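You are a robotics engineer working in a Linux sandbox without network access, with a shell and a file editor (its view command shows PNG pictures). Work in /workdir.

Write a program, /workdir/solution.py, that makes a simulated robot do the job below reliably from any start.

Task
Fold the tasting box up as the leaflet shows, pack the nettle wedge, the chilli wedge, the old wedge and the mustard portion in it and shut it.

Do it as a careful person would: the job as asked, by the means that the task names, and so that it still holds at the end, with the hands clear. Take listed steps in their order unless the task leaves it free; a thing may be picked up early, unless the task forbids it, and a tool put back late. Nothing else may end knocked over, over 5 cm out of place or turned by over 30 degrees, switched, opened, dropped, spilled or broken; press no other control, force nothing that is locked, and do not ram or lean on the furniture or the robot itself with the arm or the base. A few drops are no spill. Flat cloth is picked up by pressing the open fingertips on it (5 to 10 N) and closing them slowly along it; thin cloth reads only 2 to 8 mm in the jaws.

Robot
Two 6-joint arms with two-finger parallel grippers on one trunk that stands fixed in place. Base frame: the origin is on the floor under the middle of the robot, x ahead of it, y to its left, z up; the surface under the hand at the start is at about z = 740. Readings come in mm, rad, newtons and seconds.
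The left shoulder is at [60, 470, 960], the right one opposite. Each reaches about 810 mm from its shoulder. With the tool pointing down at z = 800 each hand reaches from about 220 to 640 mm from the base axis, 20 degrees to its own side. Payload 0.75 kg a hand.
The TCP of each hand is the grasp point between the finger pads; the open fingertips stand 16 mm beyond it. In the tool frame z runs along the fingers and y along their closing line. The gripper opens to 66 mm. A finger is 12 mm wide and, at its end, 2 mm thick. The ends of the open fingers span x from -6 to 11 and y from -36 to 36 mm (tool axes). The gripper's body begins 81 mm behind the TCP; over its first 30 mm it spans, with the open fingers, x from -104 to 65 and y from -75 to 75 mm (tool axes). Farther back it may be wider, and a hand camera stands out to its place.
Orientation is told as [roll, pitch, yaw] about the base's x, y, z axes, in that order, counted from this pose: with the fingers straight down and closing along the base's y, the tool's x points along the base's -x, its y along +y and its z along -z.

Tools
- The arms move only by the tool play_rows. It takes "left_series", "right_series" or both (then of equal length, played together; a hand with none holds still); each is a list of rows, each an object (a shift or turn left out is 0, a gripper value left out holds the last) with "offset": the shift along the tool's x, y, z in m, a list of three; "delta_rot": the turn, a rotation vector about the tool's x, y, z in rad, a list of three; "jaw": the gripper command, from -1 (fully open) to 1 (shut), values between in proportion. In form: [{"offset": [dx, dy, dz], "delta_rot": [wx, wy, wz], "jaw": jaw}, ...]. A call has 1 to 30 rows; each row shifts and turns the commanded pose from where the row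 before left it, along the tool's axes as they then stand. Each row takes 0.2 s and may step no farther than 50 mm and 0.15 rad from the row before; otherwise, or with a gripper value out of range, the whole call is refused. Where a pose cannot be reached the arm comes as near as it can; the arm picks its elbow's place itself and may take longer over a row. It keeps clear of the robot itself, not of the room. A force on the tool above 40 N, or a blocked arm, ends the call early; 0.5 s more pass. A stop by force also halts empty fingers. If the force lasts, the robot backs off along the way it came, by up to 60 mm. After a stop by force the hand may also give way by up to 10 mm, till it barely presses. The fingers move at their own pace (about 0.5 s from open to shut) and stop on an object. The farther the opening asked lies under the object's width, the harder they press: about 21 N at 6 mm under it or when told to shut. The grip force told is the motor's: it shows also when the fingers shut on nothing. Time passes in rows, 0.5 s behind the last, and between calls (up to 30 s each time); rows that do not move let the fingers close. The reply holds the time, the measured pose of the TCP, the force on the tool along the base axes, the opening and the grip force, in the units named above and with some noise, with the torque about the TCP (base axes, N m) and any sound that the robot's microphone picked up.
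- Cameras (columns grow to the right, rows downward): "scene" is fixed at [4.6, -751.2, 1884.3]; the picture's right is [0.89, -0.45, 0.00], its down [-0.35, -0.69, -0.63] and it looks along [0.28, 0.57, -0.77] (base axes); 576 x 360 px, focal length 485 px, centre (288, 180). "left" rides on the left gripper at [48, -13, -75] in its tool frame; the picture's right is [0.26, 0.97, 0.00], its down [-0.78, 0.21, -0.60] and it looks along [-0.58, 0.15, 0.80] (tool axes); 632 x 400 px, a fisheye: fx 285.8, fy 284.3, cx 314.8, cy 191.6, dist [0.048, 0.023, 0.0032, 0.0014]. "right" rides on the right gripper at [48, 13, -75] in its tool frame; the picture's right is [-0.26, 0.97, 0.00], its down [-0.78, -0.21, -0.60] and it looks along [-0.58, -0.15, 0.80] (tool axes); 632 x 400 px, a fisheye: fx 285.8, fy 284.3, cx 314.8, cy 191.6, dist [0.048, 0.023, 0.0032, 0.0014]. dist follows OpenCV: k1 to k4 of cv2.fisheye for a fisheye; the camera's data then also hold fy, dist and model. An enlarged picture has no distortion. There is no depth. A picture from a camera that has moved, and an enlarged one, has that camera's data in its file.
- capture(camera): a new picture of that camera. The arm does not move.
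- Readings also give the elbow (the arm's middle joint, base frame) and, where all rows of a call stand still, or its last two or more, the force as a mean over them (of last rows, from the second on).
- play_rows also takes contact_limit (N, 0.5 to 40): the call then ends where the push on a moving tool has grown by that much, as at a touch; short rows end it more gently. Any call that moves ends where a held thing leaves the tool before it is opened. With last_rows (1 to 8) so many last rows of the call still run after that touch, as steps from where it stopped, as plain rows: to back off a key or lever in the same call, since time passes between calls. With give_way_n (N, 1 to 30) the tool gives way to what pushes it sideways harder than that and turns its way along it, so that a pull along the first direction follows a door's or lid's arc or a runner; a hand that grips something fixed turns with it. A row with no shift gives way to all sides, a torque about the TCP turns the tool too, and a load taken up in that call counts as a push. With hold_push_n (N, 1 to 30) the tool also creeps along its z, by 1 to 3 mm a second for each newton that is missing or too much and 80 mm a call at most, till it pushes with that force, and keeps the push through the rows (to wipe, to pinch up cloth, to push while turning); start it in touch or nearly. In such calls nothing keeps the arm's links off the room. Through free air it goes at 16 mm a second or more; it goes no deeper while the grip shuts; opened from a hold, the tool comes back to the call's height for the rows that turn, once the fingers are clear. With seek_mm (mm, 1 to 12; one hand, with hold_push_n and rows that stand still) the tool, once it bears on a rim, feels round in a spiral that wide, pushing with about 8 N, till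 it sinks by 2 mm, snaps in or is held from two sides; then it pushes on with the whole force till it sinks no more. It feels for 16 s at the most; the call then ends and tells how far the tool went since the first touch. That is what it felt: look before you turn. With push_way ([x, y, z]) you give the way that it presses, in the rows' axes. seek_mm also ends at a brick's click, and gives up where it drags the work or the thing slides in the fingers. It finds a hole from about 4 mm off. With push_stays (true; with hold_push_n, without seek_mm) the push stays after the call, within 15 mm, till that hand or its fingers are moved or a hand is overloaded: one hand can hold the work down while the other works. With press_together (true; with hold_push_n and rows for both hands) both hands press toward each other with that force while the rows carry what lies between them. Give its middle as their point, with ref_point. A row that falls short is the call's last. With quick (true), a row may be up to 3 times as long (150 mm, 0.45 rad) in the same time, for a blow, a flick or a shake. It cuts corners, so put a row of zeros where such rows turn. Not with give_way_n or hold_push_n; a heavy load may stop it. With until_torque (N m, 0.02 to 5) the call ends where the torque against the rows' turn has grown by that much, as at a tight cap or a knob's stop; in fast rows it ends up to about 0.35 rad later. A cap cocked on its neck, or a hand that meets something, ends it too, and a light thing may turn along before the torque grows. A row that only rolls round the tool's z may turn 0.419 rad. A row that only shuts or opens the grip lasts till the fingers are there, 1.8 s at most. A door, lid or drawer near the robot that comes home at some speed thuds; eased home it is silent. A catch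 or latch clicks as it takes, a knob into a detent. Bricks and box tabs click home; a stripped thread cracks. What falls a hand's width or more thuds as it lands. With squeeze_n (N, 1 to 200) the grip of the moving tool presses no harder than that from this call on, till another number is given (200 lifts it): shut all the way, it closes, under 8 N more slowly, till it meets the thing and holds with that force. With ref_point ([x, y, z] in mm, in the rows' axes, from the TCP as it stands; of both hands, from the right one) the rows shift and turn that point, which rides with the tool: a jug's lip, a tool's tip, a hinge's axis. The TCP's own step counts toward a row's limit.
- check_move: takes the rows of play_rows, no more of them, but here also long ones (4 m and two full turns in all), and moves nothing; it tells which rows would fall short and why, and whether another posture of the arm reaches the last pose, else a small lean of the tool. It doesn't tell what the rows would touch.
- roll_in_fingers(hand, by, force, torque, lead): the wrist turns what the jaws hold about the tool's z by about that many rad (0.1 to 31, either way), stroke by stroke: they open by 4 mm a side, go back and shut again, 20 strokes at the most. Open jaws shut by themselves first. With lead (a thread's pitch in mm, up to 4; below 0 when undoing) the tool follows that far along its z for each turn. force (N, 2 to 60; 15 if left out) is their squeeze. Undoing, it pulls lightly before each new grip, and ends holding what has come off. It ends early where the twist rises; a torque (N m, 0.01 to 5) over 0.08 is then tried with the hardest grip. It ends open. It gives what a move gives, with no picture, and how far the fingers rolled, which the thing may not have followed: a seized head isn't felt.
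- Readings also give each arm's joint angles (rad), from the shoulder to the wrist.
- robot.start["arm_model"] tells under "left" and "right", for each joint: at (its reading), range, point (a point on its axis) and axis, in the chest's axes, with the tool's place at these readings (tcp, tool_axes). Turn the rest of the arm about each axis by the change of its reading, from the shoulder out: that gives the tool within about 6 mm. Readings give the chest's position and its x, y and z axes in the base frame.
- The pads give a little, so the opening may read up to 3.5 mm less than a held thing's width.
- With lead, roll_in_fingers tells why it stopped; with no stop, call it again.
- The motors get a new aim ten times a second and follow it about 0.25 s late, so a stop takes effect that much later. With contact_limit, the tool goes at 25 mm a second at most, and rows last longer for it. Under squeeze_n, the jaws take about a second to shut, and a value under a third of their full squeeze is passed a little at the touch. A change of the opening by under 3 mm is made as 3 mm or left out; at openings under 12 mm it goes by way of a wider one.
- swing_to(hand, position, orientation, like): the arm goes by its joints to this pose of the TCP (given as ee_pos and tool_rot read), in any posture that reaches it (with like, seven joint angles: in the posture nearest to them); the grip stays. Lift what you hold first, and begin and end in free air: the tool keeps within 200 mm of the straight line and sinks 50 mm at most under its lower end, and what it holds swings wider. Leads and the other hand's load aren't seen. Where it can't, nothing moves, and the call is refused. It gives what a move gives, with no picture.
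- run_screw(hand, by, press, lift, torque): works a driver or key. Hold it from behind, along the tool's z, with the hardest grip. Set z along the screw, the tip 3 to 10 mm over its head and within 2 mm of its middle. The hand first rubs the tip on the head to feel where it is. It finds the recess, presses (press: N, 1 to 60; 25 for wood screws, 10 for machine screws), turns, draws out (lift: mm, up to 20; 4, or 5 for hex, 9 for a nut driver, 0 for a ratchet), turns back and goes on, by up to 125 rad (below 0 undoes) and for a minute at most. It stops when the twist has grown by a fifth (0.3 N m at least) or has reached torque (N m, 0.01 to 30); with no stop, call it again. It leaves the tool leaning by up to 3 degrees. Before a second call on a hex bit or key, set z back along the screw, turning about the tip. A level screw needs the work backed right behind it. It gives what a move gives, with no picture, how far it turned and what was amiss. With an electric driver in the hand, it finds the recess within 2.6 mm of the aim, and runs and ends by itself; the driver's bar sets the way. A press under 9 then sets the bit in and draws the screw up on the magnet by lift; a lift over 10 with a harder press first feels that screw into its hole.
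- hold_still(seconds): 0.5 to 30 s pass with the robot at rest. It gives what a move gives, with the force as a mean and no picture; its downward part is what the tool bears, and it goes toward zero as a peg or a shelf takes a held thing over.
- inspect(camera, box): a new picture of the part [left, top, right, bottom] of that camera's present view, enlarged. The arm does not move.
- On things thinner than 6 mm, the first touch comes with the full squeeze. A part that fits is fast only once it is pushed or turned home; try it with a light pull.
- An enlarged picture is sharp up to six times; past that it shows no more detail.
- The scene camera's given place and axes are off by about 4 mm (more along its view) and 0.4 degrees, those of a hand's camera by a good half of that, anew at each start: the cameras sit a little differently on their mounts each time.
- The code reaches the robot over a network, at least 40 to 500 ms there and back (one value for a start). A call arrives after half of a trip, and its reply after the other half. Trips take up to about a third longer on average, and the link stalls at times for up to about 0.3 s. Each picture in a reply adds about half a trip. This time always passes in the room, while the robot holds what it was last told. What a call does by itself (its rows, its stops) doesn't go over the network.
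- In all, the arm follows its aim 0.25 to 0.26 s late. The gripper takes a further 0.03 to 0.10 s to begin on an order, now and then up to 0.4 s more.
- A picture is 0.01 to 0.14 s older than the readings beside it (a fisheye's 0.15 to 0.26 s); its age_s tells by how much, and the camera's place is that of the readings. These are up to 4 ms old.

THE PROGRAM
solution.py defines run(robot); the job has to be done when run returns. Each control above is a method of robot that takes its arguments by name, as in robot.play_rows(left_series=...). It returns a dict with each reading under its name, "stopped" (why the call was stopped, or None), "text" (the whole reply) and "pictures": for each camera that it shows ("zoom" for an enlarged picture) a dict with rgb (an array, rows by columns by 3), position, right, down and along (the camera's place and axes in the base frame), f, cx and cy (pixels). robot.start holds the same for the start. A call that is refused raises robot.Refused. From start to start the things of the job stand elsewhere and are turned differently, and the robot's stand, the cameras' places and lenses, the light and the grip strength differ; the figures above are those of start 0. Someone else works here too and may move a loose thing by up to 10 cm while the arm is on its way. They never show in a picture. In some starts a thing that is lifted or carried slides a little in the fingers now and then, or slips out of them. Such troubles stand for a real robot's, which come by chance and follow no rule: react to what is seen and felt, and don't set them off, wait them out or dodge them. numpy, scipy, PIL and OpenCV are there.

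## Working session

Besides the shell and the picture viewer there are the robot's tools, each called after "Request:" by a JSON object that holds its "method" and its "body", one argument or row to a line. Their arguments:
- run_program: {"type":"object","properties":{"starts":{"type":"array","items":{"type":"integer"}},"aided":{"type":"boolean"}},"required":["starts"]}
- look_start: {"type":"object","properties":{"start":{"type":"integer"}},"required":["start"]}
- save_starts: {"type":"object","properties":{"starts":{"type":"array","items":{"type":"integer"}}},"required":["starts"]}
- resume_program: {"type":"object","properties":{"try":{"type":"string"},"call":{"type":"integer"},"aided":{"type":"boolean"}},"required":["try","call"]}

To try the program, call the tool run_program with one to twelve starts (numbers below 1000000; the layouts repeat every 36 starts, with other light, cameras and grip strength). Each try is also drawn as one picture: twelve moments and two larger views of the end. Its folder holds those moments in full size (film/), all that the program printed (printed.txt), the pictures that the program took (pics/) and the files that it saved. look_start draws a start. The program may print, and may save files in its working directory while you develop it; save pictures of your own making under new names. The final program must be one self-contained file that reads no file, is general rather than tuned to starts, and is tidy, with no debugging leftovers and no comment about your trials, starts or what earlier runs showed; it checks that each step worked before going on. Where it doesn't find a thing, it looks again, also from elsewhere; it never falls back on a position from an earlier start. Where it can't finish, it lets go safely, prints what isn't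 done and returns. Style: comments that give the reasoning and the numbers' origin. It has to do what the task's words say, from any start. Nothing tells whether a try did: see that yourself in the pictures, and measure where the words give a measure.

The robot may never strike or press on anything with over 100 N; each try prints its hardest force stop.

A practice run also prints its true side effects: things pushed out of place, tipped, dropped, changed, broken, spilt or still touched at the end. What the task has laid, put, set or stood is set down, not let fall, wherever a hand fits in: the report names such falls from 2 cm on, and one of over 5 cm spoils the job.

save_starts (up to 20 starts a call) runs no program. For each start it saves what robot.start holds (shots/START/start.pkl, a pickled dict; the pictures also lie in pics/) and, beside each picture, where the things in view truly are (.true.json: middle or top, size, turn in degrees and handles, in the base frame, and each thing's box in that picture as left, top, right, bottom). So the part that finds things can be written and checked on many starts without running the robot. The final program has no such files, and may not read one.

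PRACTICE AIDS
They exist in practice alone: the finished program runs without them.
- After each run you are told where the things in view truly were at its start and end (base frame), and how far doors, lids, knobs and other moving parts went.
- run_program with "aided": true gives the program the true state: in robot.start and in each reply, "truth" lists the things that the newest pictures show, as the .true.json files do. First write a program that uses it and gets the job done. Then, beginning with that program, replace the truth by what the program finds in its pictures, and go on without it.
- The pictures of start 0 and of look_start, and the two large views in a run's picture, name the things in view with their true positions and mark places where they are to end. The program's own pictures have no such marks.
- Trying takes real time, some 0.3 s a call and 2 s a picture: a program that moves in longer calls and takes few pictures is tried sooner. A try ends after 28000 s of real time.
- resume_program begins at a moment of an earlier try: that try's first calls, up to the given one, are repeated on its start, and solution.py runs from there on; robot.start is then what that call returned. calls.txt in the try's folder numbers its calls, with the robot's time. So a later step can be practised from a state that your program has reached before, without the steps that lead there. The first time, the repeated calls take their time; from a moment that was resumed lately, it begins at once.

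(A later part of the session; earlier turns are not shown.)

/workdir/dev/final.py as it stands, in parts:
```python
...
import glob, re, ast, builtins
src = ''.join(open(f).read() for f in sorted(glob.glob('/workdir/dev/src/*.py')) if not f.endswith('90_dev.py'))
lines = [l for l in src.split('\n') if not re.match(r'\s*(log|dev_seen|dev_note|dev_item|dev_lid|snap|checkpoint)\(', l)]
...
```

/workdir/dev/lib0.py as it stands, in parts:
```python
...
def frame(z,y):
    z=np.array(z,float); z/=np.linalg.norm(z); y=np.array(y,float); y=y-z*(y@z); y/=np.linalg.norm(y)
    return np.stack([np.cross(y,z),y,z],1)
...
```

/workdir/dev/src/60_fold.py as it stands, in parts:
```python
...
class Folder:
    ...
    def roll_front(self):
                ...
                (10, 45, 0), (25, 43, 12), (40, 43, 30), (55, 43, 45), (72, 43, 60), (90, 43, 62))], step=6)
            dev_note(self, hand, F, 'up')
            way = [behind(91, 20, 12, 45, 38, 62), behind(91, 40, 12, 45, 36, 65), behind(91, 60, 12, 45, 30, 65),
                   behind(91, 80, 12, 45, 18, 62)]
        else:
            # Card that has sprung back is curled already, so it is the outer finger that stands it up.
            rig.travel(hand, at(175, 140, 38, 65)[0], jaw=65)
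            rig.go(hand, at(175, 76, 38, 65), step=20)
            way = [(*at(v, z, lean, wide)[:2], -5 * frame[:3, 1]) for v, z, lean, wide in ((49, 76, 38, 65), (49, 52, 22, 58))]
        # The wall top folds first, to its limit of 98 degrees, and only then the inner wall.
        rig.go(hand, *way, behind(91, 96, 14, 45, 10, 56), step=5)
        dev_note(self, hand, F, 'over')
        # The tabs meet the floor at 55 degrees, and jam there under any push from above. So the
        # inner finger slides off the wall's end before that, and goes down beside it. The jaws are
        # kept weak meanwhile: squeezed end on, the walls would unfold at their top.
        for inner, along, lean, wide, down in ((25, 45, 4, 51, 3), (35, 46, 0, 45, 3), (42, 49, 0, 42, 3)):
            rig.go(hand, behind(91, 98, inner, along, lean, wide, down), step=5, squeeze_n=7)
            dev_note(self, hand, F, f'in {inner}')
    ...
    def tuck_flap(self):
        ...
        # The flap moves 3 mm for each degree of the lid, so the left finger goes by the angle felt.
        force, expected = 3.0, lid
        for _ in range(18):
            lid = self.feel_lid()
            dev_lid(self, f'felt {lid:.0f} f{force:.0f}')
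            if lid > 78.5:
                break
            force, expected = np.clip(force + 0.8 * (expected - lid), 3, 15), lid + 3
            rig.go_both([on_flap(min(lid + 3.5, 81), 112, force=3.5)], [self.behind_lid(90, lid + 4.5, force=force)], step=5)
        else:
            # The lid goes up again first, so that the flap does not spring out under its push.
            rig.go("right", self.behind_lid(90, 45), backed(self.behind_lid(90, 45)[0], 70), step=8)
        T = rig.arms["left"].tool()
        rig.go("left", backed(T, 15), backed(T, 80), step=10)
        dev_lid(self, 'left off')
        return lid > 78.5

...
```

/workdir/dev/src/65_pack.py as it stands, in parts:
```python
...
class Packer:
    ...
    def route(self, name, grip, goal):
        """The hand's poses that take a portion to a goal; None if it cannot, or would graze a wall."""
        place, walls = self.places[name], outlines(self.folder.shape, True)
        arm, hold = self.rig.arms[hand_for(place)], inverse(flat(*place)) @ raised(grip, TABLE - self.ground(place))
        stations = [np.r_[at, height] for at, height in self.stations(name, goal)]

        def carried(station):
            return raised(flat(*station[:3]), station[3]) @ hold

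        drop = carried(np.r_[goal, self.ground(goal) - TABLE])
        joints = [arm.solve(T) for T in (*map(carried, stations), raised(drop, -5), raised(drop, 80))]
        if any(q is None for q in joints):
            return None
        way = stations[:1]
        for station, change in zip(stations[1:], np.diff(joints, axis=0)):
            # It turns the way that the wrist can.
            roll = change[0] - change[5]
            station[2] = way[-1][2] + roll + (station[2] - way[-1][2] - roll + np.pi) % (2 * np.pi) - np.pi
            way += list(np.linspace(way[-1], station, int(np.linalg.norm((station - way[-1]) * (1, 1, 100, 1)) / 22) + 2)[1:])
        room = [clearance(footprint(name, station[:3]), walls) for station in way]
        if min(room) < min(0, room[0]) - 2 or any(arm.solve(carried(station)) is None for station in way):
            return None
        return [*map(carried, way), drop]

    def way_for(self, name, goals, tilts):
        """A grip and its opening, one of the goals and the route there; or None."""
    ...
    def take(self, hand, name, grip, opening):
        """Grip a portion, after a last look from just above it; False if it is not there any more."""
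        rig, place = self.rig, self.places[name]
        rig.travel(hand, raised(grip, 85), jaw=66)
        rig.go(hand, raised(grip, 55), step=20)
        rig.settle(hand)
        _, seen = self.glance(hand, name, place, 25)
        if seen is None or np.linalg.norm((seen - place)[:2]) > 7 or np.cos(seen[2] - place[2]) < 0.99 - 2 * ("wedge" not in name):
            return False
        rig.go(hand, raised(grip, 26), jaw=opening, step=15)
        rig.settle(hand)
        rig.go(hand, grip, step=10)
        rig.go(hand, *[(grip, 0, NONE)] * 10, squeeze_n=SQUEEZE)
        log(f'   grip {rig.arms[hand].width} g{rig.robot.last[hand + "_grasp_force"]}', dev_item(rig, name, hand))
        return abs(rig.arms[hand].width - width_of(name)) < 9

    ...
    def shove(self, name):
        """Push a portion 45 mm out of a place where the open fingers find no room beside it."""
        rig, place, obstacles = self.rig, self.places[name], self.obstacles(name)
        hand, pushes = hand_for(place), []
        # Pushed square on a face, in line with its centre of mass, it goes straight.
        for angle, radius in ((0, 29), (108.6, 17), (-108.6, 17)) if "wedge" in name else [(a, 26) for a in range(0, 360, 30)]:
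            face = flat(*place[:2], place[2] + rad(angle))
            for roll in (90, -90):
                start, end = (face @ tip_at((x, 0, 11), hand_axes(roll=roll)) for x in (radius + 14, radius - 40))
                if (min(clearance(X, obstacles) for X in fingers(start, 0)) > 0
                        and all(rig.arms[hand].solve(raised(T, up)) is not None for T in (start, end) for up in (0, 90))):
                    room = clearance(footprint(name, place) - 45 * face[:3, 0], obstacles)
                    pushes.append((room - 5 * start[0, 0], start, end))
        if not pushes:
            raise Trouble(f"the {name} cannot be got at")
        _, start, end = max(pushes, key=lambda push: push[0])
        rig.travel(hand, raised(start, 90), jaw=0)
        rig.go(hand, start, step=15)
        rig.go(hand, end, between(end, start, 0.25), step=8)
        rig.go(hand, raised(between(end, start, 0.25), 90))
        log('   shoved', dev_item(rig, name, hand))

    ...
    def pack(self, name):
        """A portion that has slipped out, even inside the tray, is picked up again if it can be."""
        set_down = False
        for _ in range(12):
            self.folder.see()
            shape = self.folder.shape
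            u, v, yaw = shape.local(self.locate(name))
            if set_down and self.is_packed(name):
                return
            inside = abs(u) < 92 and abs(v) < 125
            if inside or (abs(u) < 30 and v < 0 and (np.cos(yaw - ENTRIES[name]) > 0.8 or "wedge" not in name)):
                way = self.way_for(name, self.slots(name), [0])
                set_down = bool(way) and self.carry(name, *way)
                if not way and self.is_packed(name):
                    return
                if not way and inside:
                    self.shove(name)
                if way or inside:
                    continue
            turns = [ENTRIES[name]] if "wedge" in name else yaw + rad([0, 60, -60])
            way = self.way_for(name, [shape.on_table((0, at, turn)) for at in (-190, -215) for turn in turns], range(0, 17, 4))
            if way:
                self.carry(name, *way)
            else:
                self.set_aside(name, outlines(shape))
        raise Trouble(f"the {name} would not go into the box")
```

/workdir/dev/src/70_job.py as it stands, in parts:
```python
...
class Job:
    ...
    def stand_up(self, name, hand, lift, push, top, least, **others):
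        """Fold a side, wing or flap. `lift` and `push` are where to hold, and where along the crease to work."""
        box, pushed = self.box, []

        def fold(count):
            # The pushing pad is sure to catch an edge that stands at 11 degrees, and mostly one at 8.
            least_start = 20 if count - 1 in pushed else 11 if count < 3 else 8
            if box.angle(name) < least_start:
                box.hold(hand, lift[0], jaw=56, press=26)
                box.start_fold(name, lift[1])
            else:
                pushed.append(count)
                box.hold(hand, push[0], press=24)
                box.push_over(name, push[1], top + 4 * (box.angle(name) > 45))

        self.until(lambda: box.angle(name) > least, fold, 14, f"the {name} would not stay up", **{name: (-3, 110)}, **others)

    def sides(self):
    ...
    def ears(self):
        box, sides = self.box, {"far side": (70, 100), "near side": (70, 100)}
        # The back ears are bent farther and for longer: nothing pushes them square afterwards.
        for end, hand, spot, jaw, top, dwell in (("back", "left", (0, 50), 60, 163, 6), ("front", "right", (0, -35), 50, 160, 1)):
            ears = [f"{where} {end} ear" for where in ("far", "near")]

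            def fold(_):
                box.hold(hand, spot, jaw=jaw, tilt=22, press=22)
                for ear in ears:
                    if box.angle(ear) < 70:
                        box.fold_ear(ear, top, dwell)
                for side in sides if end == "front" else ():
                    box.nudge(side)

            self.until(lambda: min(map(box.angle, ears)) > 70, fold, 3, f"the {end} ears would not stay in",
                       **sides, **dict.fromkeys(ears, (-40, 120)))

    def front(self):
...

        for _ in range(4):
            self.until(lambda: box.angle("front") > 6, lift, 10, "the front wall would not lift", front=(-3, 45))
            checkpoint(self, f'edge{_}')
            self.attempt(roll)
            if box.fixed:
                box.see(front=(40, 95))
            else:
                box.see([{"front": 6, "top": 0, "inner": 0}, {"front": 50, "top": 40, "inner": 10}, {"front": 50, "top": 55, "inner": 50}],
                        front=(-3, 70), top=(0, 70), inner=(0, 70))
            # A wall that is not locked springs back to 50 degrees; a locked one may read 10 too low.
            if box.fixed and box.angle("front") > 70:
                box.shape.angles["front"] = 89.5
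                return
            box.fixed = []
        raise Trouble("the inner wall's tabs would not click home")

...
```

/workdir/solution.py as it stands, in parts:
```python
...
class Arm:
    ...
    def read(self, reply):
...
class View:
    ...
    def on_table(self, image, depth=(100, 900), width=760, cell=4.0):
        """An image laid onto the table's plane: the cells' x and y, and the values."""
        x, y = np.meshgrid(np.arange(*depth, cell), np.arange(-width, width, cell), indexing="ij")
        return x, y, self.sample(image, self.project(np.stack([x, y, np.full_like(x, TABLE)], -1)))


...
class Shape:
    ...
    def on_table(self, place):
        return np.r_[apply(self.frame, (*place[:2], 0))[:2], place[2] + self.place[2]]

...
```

```bash
cd /workdir; python3 - <<'EOF'
def sub(p, *pairs):
    p='dev/src/'+p; s=open(p).read()
    for a,b in pairs:
        assert a in s, (p, a)
        s=s.replace(a,b)
    open(p,'w').write(s)
sub('60_fold.py',
 ("""-5 * frame[:3, 1]) for v, z, lean, wide in ((49, 76, 38, 65), (49, 52, 22, 58))]""","""-5 * frame[:3, 1])
                   for v, z, lean, wide in ((49, 76, 38, 65), (49, 52, 22, 58))]"""),
 ("""112, force=3.5)], [self.behind_lid""","""112, force=3.5)],
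                        [self.behind_lid"""))
sub('65_pack.py',
 ("""            way += list(np.linspace(way[-1], station, int(np.linalg.norm((station - way[-1]) * (1, 1, 100, 1)) / 22) + 2)[1:])""",
  """            count = int(np.linalg.norm((station - way[-1]) * (1, 1, 100, 1)) / 22) + 2
            way += list(np.linspace(way[-1], station, count)[1:])"""),
 ("""        if seen is None or np.linalg.norm((seen - place)[:2]) > 7 or np.cos(seen[2] - place[2]) < 0.99 - 2 * ("wedge" not in name):
""","""        if (seen is None or np.linalg.norm((seen - place)[:2]) > 7
                or "wedge" in name and np.cos(seen[2] - place[2]) < 0.99):
"""),
 ("""        for angle, radius in ((0, 29), (108.6, 17), (-108.6, 17)) if "wedge" in name else [(a, 26) for a in range(0, 360, 30)]:
""","""        faces = ((0, 29), (108.6, 17), (-108.6, 17)) if "wedge" in name else [(a, 26) for a in range(0, 360, 30)]
        for angle, radius in faces:
"""),
 ("""            way = self.way_for(name, [shape.on_table((0, at, turn)) for at in (-190, -215) for turn in turns], range(0, 17, 4))
""","""            on_lid = [shape.on_table((0, at, angle)) for at in (-190, -215) for angle in turns]
            way = self.way_for(name, on_lid, range(0, 17, 4))
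"""))
sub('70_job.py',
 ("""f"the {name} would not stay up", **{name""","""f"the {name} would not stay up",
                   **{name"""),
 ("""(("back", "left", (0, 50), 60, 163, 6), ("front",""","""(("back", "left", (0, 50), 60, 163, 6),
                                                 ("front","""),
 ("""{"front": 50, "top": 40, "inner": 10}, {"front": 50, "top": 55, "inner": 50}],
                        front=""","""{"front": 50, "top": 40, "inner": 10},
                         {"front": 50, "top": 55, "inner": 50}], front="""))
EOF
python3 dev/final.py; cp solution.py dev/old/final_095.py; sed -n 1995,2020p solution.py; sed -n '/^def run/,$p' solution.py; for s in 53 64 73 75; do sed -n '/CHECKPOINT raised/,$p' runs/094_start$s/log.txt | cut -c1-150 | head -20; done
```

```text
undefined set()
unused defs set() unused names set() set()
unused attrs set()
2079 lines; longest 122 []
        def roll():
            clicks = rig.clicks
            box.hold("right", (0, -35), jaw=50, tilt=22)
            if box.roll_front():
                box.press_top()
            if rig.clicks > clicks:
                box.shape.angles.update(LOCKED, front=89.5)
                box.fixed = list(LOCKED)

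        for _ in range(4):
            self.until(lambda: box.angle("front") > 6, lift, 10, "the front wall would not lift", front=(-3, 45))
            self.attempt(roll)
            if box.fixed:
                box.see(front=(40, 95))
            else:
                box.see([{"front": 6, "top": 0, "inner": 0}, {"front": 50, "top": 40, "inner": 10},
                         {"front": 50, "top": 55, "inner": 50}], front=(-3, 70), top=(0, 70), inner=(0, 70))
            # A wall that is not locked springs back to 50 degrees; a locked one may read 10 too low.
            if box.fixed and box.angle("front") > 70:
                box.shape.angles["front"] = 89.5
                return
            box.fixed = []
        raise Trouble("the inner wall's tabs would not click home")

    def pack(self):
        goal = self.for_arm("left", PACK_PLACE)
def run(robot):
    rig = Rig(robot)
    job = Job(rig)
    steps = [("make room for the blank", job.prepare), ("fold the sides up", job.sides),
             ("fold the ears in", job.ears), ("lock the front wall", job.front),
             ("pack the portions", job.pack), ("fold the wings and the flap in", job.wings),
             ("shut the lid", job.shut)]
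    try:
        while steps:
            steps[0][1]()
            del steps[0]
        print("The box is folded, packed and shut.")
    except Exception as why:
        print(f"Not done: {', '.join(name for name, _ in steps)} ({why}).")
    for retreat in [rig.back_off] * bool(steps) + [rig.rest]:
        try:
            retreat()
        except (Trouble, robot.Refused) as why:
            print(f"The hands could not be taken right out of the way ({why}).")
CHECKPOINT raised call 870
  lid 64 L [98.8 46.7] [1.3 2.4] R [-45.7  80.6] [-98.2  41.5] [-6.  3.] box [391.0, 7.0] 0 LID=63 BW=91 FL=64
  bend 71 L [ 89.7 118.4] [3.  2.5] R [-44.7  80.4] [-97.3  41.4] [-4.6  2.9] box [391.0, 8.0] 0 LID=64 BW=90 FL=67
  bend 77 L [ 86.9 115.5] [3.8 2.5] R [-44.7  80.4] [-97.3  41.4] [-4.1  1.9] box [391.0, 8.0] 0 LID=64 BW=90 FL=76
  bend 84 L [ 84.4 113.4] [5.  2.8] R [-44.6  80.2] [-97.4  41.4] [-4.7  3. ] box [391.0, 9.0] 0 LID=64 BW=90 FL=83
  bend 90 L [ 82.5 112.1] [5.1 2.6] R [-44.5  80.2] [-97.3  41.4] [-4.3  3.6] box [391.0, 9.0] 0 LID=64 BW=90 FL=89
  bend 97 L [ 78.5 110.8] [4.9 2.9] R [-44.5  80.2] [-97.3  41.4] [-4.9  2.8] box [391.0, 9.0] 0 LID=64 BW=90 FL=98
  bend 103 L [ 75.6 110.1] [6.1 2.3] R [-44.5  80.1] [-97.3  41.3] [-4.3  3. ] box [391.0, 9.0] 0 LID=64 BW=90 FL=104
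  bend 110 L [ 73.6 109.1] [6.1 1.9] R [-44.5  80.1] [-97.3  41.3] [-3.4  4.1] box [391.0, 9.0] 0 LID=64 BW=90 FL=110
  felt 64 f3 L [ 72.4 109.1] [6.1 1.9] R [-45.8  80.1] [-98.5  41.3] [-3.4  4.1] box [391.0, 9.0] 0 LID=64 BW=90 FL=110
  felt 68 f3 L [76.  98.9] [1.2 1.9] R [-44.2  76.8] [-98.5  40.2] [-7.4  5.5] box [391.0, 9.0] 0 LID=67 BW=90 FL=108
  felt 72 f3 L [78.9 87. ] [1.7 2.8] R [-42.7  73.5] [-98.6  38.6] [-6.5  5.4] box [391.0, 9.0] 0 LID=71 BW=90 FL=108
  felt 75 f3 L [80.1 76.3] [1.6 1.6] R [-41.9  69.7] [-98.7  36.5] [-7.7  5. ] box [391.0, 9.0] 0 LID=75 BW=90 FL=109
  felt 79 f3 L [81.1 63.5] [1.7 2.1] R [-41.   66.3] [-98.8  34.6] [-7.3  6.1] box [391.0, 9.0] 0 LID=79 BW=90 FL=109
  left off L [142.9 113.3] [-2.1 -3.9] R [-40.4  65.8] [-98.2  34.1] [-5.8  3.6] box [391.0, 9.0] 0 LID=79 BW=90 FL=96
  down 6 L [143.1 113.3] [-2.4 -3.7] R [-39.6  53.2] [-98.   23.4] [-5.6  5.4] box [391.0, 9.0] 0 LID=92 BW=91 FL=89
  held 92.8 L [143.1 114.3] [-1.2 -2.5] R [-39.3  52.9] [-97.7  23.3] [-6.8  5.7] box [391.0, 10.0] 0 LID=92 BW=91 FL=89
  off L [143.2 114.5] [-0.5 -2.1] R [-68.2 113.5] [-126.5   83.5] [ 3.7 -1.9] box [391.0, 12.0] 0 LID=92 BW=88 FL=88
SEE 901 [394.   11.9   0.9] n471 fS=93(90) fBE=99(93) nS=90(90) nBE=100(93) FW=88(90) fW=96(92) nW=94(92) FL=74(88) BW=90(88) LID=88(92) box [391.0, 1
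CHECKPOINT shut call 901
CHECKPOINT raised call 927
  lid 64 L [99.6 43.4] [2.  1.3] R [-45.6  85. ] [-98.3  45.4] [-5.5  3.6] box [394.0, 5.0] 0 LID=59 BW=91 FL=62
  bend 63 L [ 86.5 135. ] [3.3 2. ] R [-45.2  84.4] [-97.9  44.9] [-6.   2.5] box [394.0, 6.0] 0 LID=60 BW=90 FL=62
  bend 71 L [ 84.6 131.3] [3.3 3.7] R [-45.1  84.4] [-97.8  44.9] [-3.3  2.4] box [394.0, 6.0] 0 LID=60 BW=90 FL=66
  bend 79 L [ 82.5 128.3] [4.  2.4] R [-45.   84.4] [-97.7  44.9] [-3.2  2.3] box [394.0, 6.0] 0 LID=60 BW=90 FL=73
  bend 87 L [ 80.3 125.9] [4.7 2.5] R [-44.9  84.4] [-97.6  44.9] [-4.5  2.4] box [394.0, 6.0] 0 LID=60 BW=90 FL=81
  bend 94 L [ 77.1 124. ] [5.3 2.2] R [-44.9  84.3] [-97.6  44.8] [-3.1  3.5] box [394.0, 6.0] 0 LID=60 BW=90 FL=90
  bend 102 L [ 74.1 122.9] [5.7 2.5] R [-44.9  84.3] [-97.6  44.8] [-4.   2.1] box [394.0, 6.0] 0 LID=60 BW=90 FL=98
  bend 110 L [ 70.4 121.3] [7.  2.4] R [-44.9  84.3] [-97.6  44.8] [-4.1  3.7] box [394.0, 6.0] 0 LID=60 BW=90 FL=108
  felt 60 f3 L [ 69.6 121.3] [7.  2.4] R [-45.7  84.3] [-98.5  44.8] [-4.1  3.7] box [394.0, 6.0] 0 LID=60 BW=90 FL=108
  felt 62 f3 L [ 72.9 109.6] [1.1 3.4] R [-45.2  83.1] [-98.6  44.4] [-4.3  2.9] box [394.0, 6.0] 0 LID=62 BW=90 FL=107
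  felt 63 f4 L [ 73.7 106.7] [0.5 4.1] R [-44.7  82. ] [-98.5  44. ] [-6.3  4. ] box [394.0, 6.0] 0 LID=62 BW=90 FL=107
  felt 64 f6 L [ 74.8 103.1] [1.2 3. ] R [-44.2  81.1] [-98.5  43.8] [-6.3  4.3] box [394.0, 6.0] 0 LID=64 BW=90 FL=107
  felt 66 f7 L [ 76.  100.2] [1.5 2.4] R [-43.9  79.3] [-98.5  42.5] [-6.8  5. ] box [394.0, 6.0] 0 LID=65 BW=90 FL=107
  felt 68 f8 L [77.5 94.1] [0.6 3.3] R [-43.4  76.4] [-98.8  40.7] [-7.   4.9] box [394.0, 6.0] 0 LID=68 BW=90 FL=107
  felt 72 f8 L [79. 86.] [1.1 2.4] R [-42.7  73.2] [-99.1  39.1] [-6.5  5.3] box [394.0, 6.0] 0 LID=72 BW=90 FL=107
  felt 76 f8 L [80.7 74.5] [1.8 1.7] R [-42.3  68.7] [-99.7  36.3] [-5.9  5.6] box [394.0, 6.0] 0 LID=78 BW=89 FL=106
  felt 81 f7 L [82.  61.6] [1.8 3.2] R [-41.4  64.5] [-99.7  33.6] [-6.7  4.1] box [394.0, 6.0] 0 LID=82 BW=89 FL=106
  left off L [143.5 111.9] [-2.4 -3.1] R [-41.1  64.1] [-99.4  33.2] [-6.3  4.5] box [394.0, 6.0] 0 LID=82 BW=89 FL=94
  down 6 L [143.7 111.9] [-2.9 -2.9] R [-40.  55.] [-99.   25.5] [-5.2  4.4] box [394.0, 6.0] 0 LID=91 BW=90 FL=90
CHECKPOINT raised call 1004
  lid 64 L [98.6 43.6] [2.8 1.5] R [-45.5  83.1] [-98.1  43.8] [-5.1  3.5] box [392.0, 6.0] 0 BW=90 LID=61 FL=64
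  bend 72 L [ 86. 126.] [4.4 1.9] R [-44.9  82.8] [-97.6  43.5] [-3.7  2.4] box [392.0, 7.0] 0 BW=90 LID=61 FL=68
  bend 78 L [ 82.8 123.5] [4.1 2.1] R [-44.8  82.7] [-97.5  43.4] [-4.6  3.4] box [392.0, 7.0] 0 BW=90 LID=61 FL=77
  bend 84 L [ 81.1 122.7] [4.5 3.3] R [-44.8  82.7] [-97.5  43.4] [-3.8  2.9] box [392.0, 7.0] 0 BW=90 LID=61 FL=82
  bend 91 L [ 78.2 120.5] [4.4 2.2] R [-44.8  82.6] [-97.5  43.3] [-2.9  4. ] box [392.0, 7.0] 0 BW=90 LID=61 FL=90
  bend 97 L [ 75.3 119.1] [5.2 3.1] R [-44.8  82.6] [-97.5  43.3] [-3.5  2.9] box [392.0, 7.0] 0 BW=90 LID=61 FL=97
  bend 104 L [ 73.5 117.9] [6.  2.6] R [-44.8  82.5] [-97.5  43.2] [-5.1  3.1] box [392.0, 7.0] 0 BW=90 LID=61 FL=103
  bend 110 L [ 70.5 117.8] [5.8 1.9] R [-44.8  82.5] [-97.5  43.2] [-4.5  4.3] box [392.0, 7.0] 0 BW=90 LID=61 FL=110
  felt 62 f3 L [ 69.5 117.8] [5.8 1.9] R [-45.8  82.5] [-98.5  43.2] [-4.5  4.3] box [392.0, 7.0] 0 BW=90 LID=61 FL=110
  felt 64 f3 L [ 73.3 105.8] [0.2 2.4] R [-44.8  80.5] [-98.5  42.7] [-7.8  4.6] box [392.0, 7.0] 0 BW=90 LID=63 FL=108
  felt 66 f4 L [75.  99.5] [1.4 2.3] R [-43.9  78.5] [-98.6  42.1] [-7.6  4.2] box [392.0, 7.0] 0 BW=90 LID=65 FL=108
  felt 69 f4 L [76.8 92. ] [0.3 2.5] R [-42.9  76.3] [-98.6  41.1] [-6.3  3.8] box [392.0, 7.0] 0 BW=90 LID=68 FL=108
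  felt 71 f5 L [78.4 84.7] [1.3 2. ] R [-42.  74.] [-98.5  40.2] [-5.9  5.1] box [392.0, 7.0] 0 BW=90 LID=70 FL=108
  felt 74 f5 L [79.4 77.4] [0.  1.7] R [-41.6  71.7] [-98.5  38.5] [-5.7  4.9] box [392.0, 7.0] 0 BW=90 LID=72 FL=108
  felt 77 f6 L [80.4 69.5] [0.9 2.7] R [-41.   68.8] [-98.6  36.8] [-7.7  4.4] box [392.0, 7.0] 0 BW=90 LID=75 FL=108
  felt 80 f6 L [81.  59.4] [1.7 2.9] R [-40.9  65.2] [-99.1  34.3] [-6.4  4.9] box [392.0, 7.0] 0 BW=90 LID=80 FL=107
  left off L [140.9 110.5] [-2.3 -4. ] R [-41.1  64.4] [-99.2  33.7] [-5.1  4.1] box [392.0, 7.0] 0 BW=90 LID=80 FL=95
  down 6 L [141.4 110.3] [-3.  -2.6] R [-40.8  54.4] [-99.5  24.9] [-4.6  4.9] box [392.0, 7.0] 0 BW=90 LID=91 FL=89
  held 91.5 L [142.2 111. ] [-2.8 -2.6] R [-40.4  53.5] [-99.1  24. ] [-4.6  4. ] box [392.0, 7.0] 0 BW=90 LID=91 FL=89
CHECKPOINT raised call 902
  lid 64 L [98.1 44.5] [2.8 1.4] R [-46.3  84.8] [-99.5  45.7] [-6.   3.5] box [394.0, 2.0] 0 LID=61 BW=91 FL=61
  bend 62 L [ 86.7 134.9] [2.2 2.4] R [-44.7  84. ] [-98.1  45.1] [-3.1  2.3] box [394.0, 3.0] 0 LID=61 BW=91 FL=61
  bend 70 L [ 83.8 132.1] [2.6 1.6] R [-44.7  84. ] [-98.1  45.1] [-3.8  3.4] box [394.0, 3.0] 0 LID=61 BW=91 FL=61
  bend 78 L [ 82.  128.5] [4.2 1.8] R [-44.6  84. ] [-98.   45.1] [-2.7  2.6] box [394.0, 3.0] 0 LID=61 BW=90 FL=69
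  bend 86 L [ 79.1 125. ] [5.2 2.1] R [-44.6  83.9] [-98.  45.] [-3.4  2.6] box [394.0, 3.0] 0 LID=61 BW=90 FL=81
  bend 94 L [ 76.6 123.2] [6.  2.1] R [-44.6  83.9] [-98.  45.] [-3.7  3.2] box [394.0, 3.0] 0 LID=61 BW=90 FL=90
  bend 102 L [ 74.1 121.2] [6.1 3.2] R [-44.5  83.9] [-97.9  45. ] [-4.   3.3] box [394.0, 3.0] 0 LID=61 BW=90 FL=100
  bend 110 L [ 70.7 119.8] [6.5 2.8] R [-44.5  83.8] [-97.9  44.9] [-4.7  4.5] box [394.0, 3.0] 0 LID=61 BW=90 FL=110
  felt 61 f3 L [ 70.1 119.8] [6.5 2.8] R [-45.2  83.8] [-98.5  44.9] [-4.7  4.5] box [394.0, 3.0] 0 LID=61 BW=90 FL=110
  felt 62 f3 L [ 72.6 110. ] [0.1 2. ] R [-44.9  83.3] [-98.7  45.2] [-6.3  3.1] box [394.0, 3.0] 0 LID=62 BW=90 FL=108
  felt 62 f5 L [ 73.5 108.8] [1.5 2.8] R [-44.4  82.7] [-98.5  44.9] [-4.4  3.4] box [394.0, 4.0] 0 LID=63 BW=90 FL=108
  felt 63 f7 L [ 74.2 106.3] [1.2 2.6] R [-44.2  82.2] [-98.5  44.7] [-4.7  3.5] box [394.0, 4.0] 0 LID=64 BW=90 FL=108
  felt 64 f9 L [ 75.2 104.9] [1.3 3.2] R [-44.1  80.5] [-98.7  43.5] [-6.3  6.2] box [394.0, 4.0] 0 LID=65 BW=90 FL=108
  felt 67 f10 L [ 76.3 100.5] [2.3 3.1] R [-44.1  78. ] [-99.4  41.9] [-6.3  4.7] box [394.0, 4.0] 0 LID=68 BW=90 FL=108
  felt 70 f10 L [77.9 92.4] [3.1 2.5] R [-43.4  75.1] [-99.4  40.3] [-7.3  5.7] box [394.0, 4.0] 0 LID=72 BW=89 FL=108
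  felt 74 f10 L [79.4 84.1] [1.8 1.8] R [-43.5  71. ] [-100.6   37.9] [-6.   4.9] box [394.0, 4.0] 0 LID=77 BW=88 FL=108
  felt 79 f10 L [81.1 71.3] [2.5 2.2] R [-43.1  66.2] [-101.4   35.2] [-6.8  3.7] box [394.0, 4.0] 0 LID=83 BW=87 FL=106
  left off L [142.3 124.4] [-2.5 -2.1] R [-42.1  65.4] [-100.4   34.4] [-4.7  3.4] box [394.0, 4.0] 0 LID=84 BW=87 FL=92
  down 6 L [142.5 124.5] [-3.1 -4.1] R [-40.1  55.1] [-99.4  26.1] [-4.2  3.1] box [394.0, 4.0] 0 LID=92 BW=89 FL=92?
```

```bash
cd /workdir; wc -l solution.py; cmp solution.py dev/old/final_095.py && echo same; ls runs | tail -5
```

```text
2078 solution.py
same
094_start74
094_start75
094_start76
094_start77
094_start78
```

Request:
{"method": "run_program", "body": {
  "starts": [79,80,81,82,83,84,85,86,87,88,89,90]
}}

```text
start 79: the program ran to its end; ended at 1994 s after 970 calls; force stops 0; side effects: none; picture: runs/097_start79/film.png
truly, at the start (base frame, mm): tasting box middle [471.0, 109.0, 741.0], turned 171.0 degrees; nettle wedge middle [667.0, 384.0, 752.0], turned -165.0 degrees; tasting box inside top [470.0, 108.0, 743.0], turned 171.0 degrees; chilli wedge middle [451.0, 410.0, 752.0], turned -143.0 degrees; old wedge middle [529.0, -438.0, 752.0], turned 9.0 degrees; mustard portion middle [418.0, -361.0, 752.0], turned 89.0 degrees; tasting box right front ear middle [372.0, 248.0, 741.0], turned to -0.0 degrees (shut 90.0, open 0.0); tasting box right lid wing middle [327.0, -117.0, 741.0], turned to 0.0 degrees (shut 90.0, open 0.0); tasting box right side middle [354.0, 127.0, 741.0], turned to 0.0 degrees (shut 90.0, open 0.0); tasting box lid middle [435.0, -129.0, 741.0], turned to 0.0 degrees (shut 90.0, open 0.0); tasting box front wall middle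 [489.0, 231.0, 741.0], turned to -0.0 degrees (shut 90.0, open 0.0); tasting box right back ear middle [336.0, 6.0, 741.0], turned to 0.0 degrees (shut 90.0, open 0.0); tasting box wall top middle [493.0, 261.0, 741.0], turned to -0.0 degrees (shut 90.0, open 0.0); tasting box inner wall middle [498.0, 290.0, 741.0], turned to -0.0 degrees (shut 90.0, open 0.0); tasting box lid flap middle [418.0, -241.0, 741.0], turned to 0.0 degrees (shut 90.0, open 0.0); tasting box back wall middle [452.0, -12.0, 741.0], turned to -0.0 degrees (shut 90.0, open 0.0)
truly, at the end (base frame, mm): tasting box middle [390.0, 13.0, 741.0], turned -179.0 degrees; tasting box inside top [390.0, 11.0, 743.0], turned -179.0 degrees; tasting box wall top middle [388.0, 106.0, 795.0], turned to 86.7 degrees (shut 90.0, open 0.0); tasting box front wall middle [388.0, 110.0, 768.0], turned to 89.5 degrees (shut 90.0, open 0.0); tasting box inner wall middle [388.0, 102.0, 769.0], turned to 92.5 degrees (shut 90.0, open 0.0); tasting box lid flap middle [388.0, 98.0, 775.0], turned to 88.1 degrees (shut 90.0, open 0.0); tasting box right back ear middle [329.0, -82.0, 768.0], turned to 89.5 degrees (shut 90.0, open 0.0); tasting box back wall middle [391.0, -85.0, 768.0], turned to 87.8 degrees (shut 90.0, open 0.0); tasting box left back ear middle [453.0, -79.0, 768.0], turned to 91.5 degrees (shut 90.0, open 0.0); tasting box lid middle [390.0, 6.0, 796.0], turned to 91.6 degrees (shut 90.0, open 0.0); tasting box right lid wing middle [304.0, 8.0, 775.0], turned to 93.3 degrees (shut 90.0, open 0.0); tasting box right side middle [298.0, 11.0, 768.0], turned to 89.5 degrees (shut 90.0, open 0.0)
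truly, parts that move: tasting box right front ear turns from 90 (shut) to 0 (open) degrees: -0 at the start, -46.6 to 151.4 on the way, 89.6 at the end; tasting box right lid wing turns from 90 (shut) to 0 (open) degrees: 0 at the start, 0 to 158.6 on the way, 93.3 at the end; tasting box right side turns from 90 (shut) to 0 (open) degrees: 0 at the start, 0 to 151.4 on the way, 89.5 at the end; tasting box lid turns from 90 (shut) to 0 (open) degrees: 0 at the start, -1.2 to 91.6 on the way, 91.6 at the end; tasting box front wall turns from 90 (shut) to 0 (open) degrees: -0 at the start, -0 to 90.5 on the way, 89.5 at the end; tasting box right back ear turns from 90 (shut) to 0 (open) degrees: 0 at the start, -46.6 to 149.6 on the way, 89.5 at the end; tasting box wall top turns from 90 (shut) to 0 (open) degrees: -0 at the start, -0 to 98.2 on the way, 86.7 at the end; tasting box inner wall turns from 90 (shut) to 0 (open) degrees: -0 at the start, -1.6 to 110.1 on the way, 92.5 at the end
The box is folded, packed and shut.

start 80: the program ran to its end; ended at 1907 s after 876 calls; force stops 0; side effects: none; picture: runs/097_start80/film.png
truly, at the start (base frame, mm): tasting box middle [422.0, 58.0, 741.0], turned 175.0 degrees; nettle wedge middle [663.0, 301.0, 752.0], turned 140.0 degrees; tasting box inside top [422.0, 57.0, 743.0], turned 175.0 degrees; chilli wedge middle [471.0, 359.0, 752.0], turned 60.0 degrees; old wedge middle [567.0, -344.0, 752.0], turned 134.0 degrees; mustard portion middle [404.0, -506.0, 752.0], turned 100.0 degrees; tasting box wall top middle [434.0, 211.0, 741.0], turned to -0.0 degrees (shut 90.0, open 0.0); tasting box inner wall middle [436.0, 240.0, 741.0], turned to -0.0 degrees (shut 90.0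, open 0.0); tasting box front wall middle [432.0, 181.0, 741.0], turned to -0.0 degrees (shut 90.0, open 0.0); tasting box right front ear middle [314.0, 190.0, 741.0], turned to -0.0 degrees (shut 90.0, open 0.0); tasting box left front ear middle [549.0, 171.0, 741.0], turned to -0.0 degrees (shut 90.0, open 0.0); tasting box right side middle [304.0, 68.0, 741.0], turned to 0.0 degrees (shut 90.0, open 0.0); tasting box right back ear middle [295.0, -55.0, 741.0], turned to 0.0 degrees (shut 90.0, open 0.0); tasting box right lid wing middle [295.0, -177.0, 741.0], turned to 0.0 degrees (shut 90.0, open 0.0); tasting box left side middle [540.0, 49.0, 741.0], turned to 0.0 degrees (shut 90.0, open 0.0); tasting box back wall middle [412.0, -65.0, 741.0], turned to -0.0 degrees (shut 90.0, open 0.0)
truly, at the end (base frame, mm): tasting box middle [395.0, 12.0, 741.0], turned -179.0 degrees; tasting box inside top [395.0, 10.0, 743.0], turned -179.0 degrees; old wedge middle [432.0, -23.0, 755.0], turned -44.0 degrees; tasting box wall top middle [393.0, 105.0, 795.0], turned to 87.3 degrees (shut 90.0, open 0.0); tasting box front wall middle [393.0, 108.0, 768.0], turned to 89.5 degrees (shut 90.0, open 0.0); tasting box inner wall middle [393.0, 101.0, 769.0], turned to 91.9 degrees (shut 90.0, open 0.0); tasting box lid flap middle [393.0, 97.0, 774.0], turned to 88.3 degrees (shut 90.0, open 0.0); tasting box right back ear middle [335.0, -82.0, 768.0], turned to 91.0 degrees (shut 90.0, open 0.0); tasting box back wall middle [397.0, -86.0, 768.0], turned to 87.9 degrees (shut 90.0, open 0.0); tasting box left back ear middle [459.0, -79.0, 768.0], turned to 92.9 degrees (shut 90.0, open 0.0); tasting box lid middle [395.0, 5.0, 796.0], turned to 91.4 degrees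 (shut 90.0, open 0.0); tasting box right lid wing middle [309.0, 7.0, 775.0], turned to 92.9 degrees (shut 90.0, open 0.0); tasting box right side middle [303.0, 10.0, 768.0], turned to 89.5 degrees (shut 90.0, open 0.0)
truly, parts that move: tasting box wall top turns from 90 (shut) to 0 (open) degrees: -0 at the start, -0 to 98.1 on the way, 87.3 at the end; tasting box inner wall turns from 90 (shut) to 0 (open) degrees: -0 at the start, -0 to 109.5 on the way, 91.9 at the end; tasting box front wall turns from 90 (shut) to 0 (open) degrees: -0 at the start, -0 to 90.5 on the way, 89.5 at the end; tasting box right front ear turns from 90 (shut) to 0 (open) degrees: -0 at the start, -35.7 to 154.1 on the way, 89.6 at the end; tasting box left front ear turns from 90 (shut) to 0 (open) degrees: -0 at the start, -46 to 158.4 on the way, 89.6 at the end; tasting box right side turns from 90 (shut) to 0 (open) degrees: 0 at the start, 0 to 148.6 on the way, 89.5 at the end; tasting box right back ear turns from 90 (shut) to 0 (open) degrees: 0 at the start, -35.6 to 154.8 on the way, 91 at the end; tasting box right lid wing turns from 90 (shut) to 0 (open) degrees: 0 at the start, 0 to 155.8 on the way, 92.9 at the end
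The box is folded, packed and shut.

start 81: the program ran to its end; ended at 2740 s after 1189 calls; force stops 0; side effects: none; picture: runs/097_start81/film.png
truly, at the start (base frame, mm): tasting box middle [411.0, 51.0, 741.0], turned -157.0 degrees; nettle wedge middle [592.0, 401.0, 752.0], turned -31.0 degrees; tasting box inside top [412.0, 49.0, 743.0], turned -157.0 degrees; chilli wedge middle [604.0, 296.0, 752.0], turned -35.0 degrees; old wedge middle [444.0, -470.0, 752.0], turned -2.0 degrees; mustard portion middle [340.0, -370.0, 752.0], turned -17.0 degrees; tasting box front wall middle [362.0, 164.0, 741.0], turned to -0.0 degrees (shut 90.0, open 0.0); tasting box wall top middle [350.0, 191.0, 741.0], turned to -0.0 degrees (shut 90.0, open 0.0); tasting box right back ear middle [352.0, -109.0, 741.0], turned to 0.0 degrees (shut 90.0, open 0.0); tasting box right front ear middle [254.0, 116.0, 741.0], turned to -0.0 degrees (shut 90.0, open 0.0); tasting box inner wall middle [339.0, 218.0, 741.0], turned to -0.0 degrees (shut 90.0, open 0.0); tasting box right side middle [303.0, 4.0, 741.0], turned to 0.0 degrees (shut 90.0, open 0.0); tasting box right lid wing middle [410.0, -217.0, 741.0], turned to 0.0 degrees (shut 90.0, open 0.0); tasting box left front ear middle [471.0, 210.0, 741.0], turned to -0.0 degrees (shut 90.0, open 0.0); tasting box back wall middle [460.0, -63.0, 741.0], turned to -0.0 degrees (shut 90.0, open 0.0); tasting box left side middle [520.0, 98.0, 741.0], turned to 0.0 degrees (shut 90.0, open 0.0)
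truly, at the end (base frame, mm): tasting box middle [391.0, 2.0, 741.0], turned -178.0 degrees; tasting box inside top [391.0, 0.0, 743.0], turned -178.0 degrees; mustard portion middle [348.0, -41.0, 755.0], turned -15.0 degrees; tasting box wall top middle [387.0, 96.0, 795.0], turned to 89.1 degrees (shut 90.0, open 0.0); tasting box front wall middle [387.0, 99.0, 768.0], turned to 89.5 degrees (shut 90.0, open 0.0); tasting box right back ear middle [332.0, -93.0, 768.0], turned to 90.0 degrees (shut 90.0, open 0.0); tasting box inner wall middle [388.0, 92.0, 769.0], turned to 90.1 degrees (shut 90.0, open 0.0); tasting box back wall middle [394.0, -95.0, 768.0], turned to 87.8 degrees (shut 90.0, open 0.0); tasting box lid flap middle [388.0, 87.0, 766.0], turned to 85.5 degrees (shut 90.0, open 0.0); tasting box left back ear middle [456.0, -89.0, 768.0], turned to 90.0 degrees (shut 90.0, open 0.0); tasting box lid middle [391.0, -5.0, 791.0], turned to 94.3 degrees (shut 90.0, open 0.0); tasting box right lid wing middle [304.0, -5.0, 770.0], turned to 91.3 degrees (shut 90.0, open 0.0)
truly, parts that move: tasting box front wall turns from 90 (shut) to 0 (open) degrees: -0 at the start, -0 to 90.5 on the way, 89.5 at the end; tasting box wall top turns from 90 (shut) to 0 (open) degrees: -0 at the start, -0.5 to 98.1 on the way, 89.1 at the end; tasting box right back ear turns from 90 (shut) to 0 (open) degrees: 0 at the start, -50.8 to 153.2 on the way, 90 at the end; tasting box right front ear turns from 90 (shut) to 0 (open) degrees: -0 at the start, -50.8 to 151.4 on the way, 89.6 at the end; tasting box inner wall turns from 90 (shut) to 0 (open) degrees: -0 at the start, -0.3 to 99.4 on the way, 90.1 at the end; tasting box right side turns from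 90 (shut) to 0 (open) degrees: 0 at the start, 0 to 152.2 on the way, 89.6 at the end; tasting box right lid wing turns from 90 (shut) to 0 (open) degrees: 0 at the start, 0 to 155.5 on the way, 91.3 at the end; tasting box left front ear turns from 90 (shut) to 0 (open) degrees: -0 at the start, -67.6 to 159.3 on the way, 89.6 at the end
The box is folded, packed and shut.

start 82: the program ran to its end; ended at 2189 s after 1100 calls; force stops 0; side effects: none; picture: runs/097_start82/film.png
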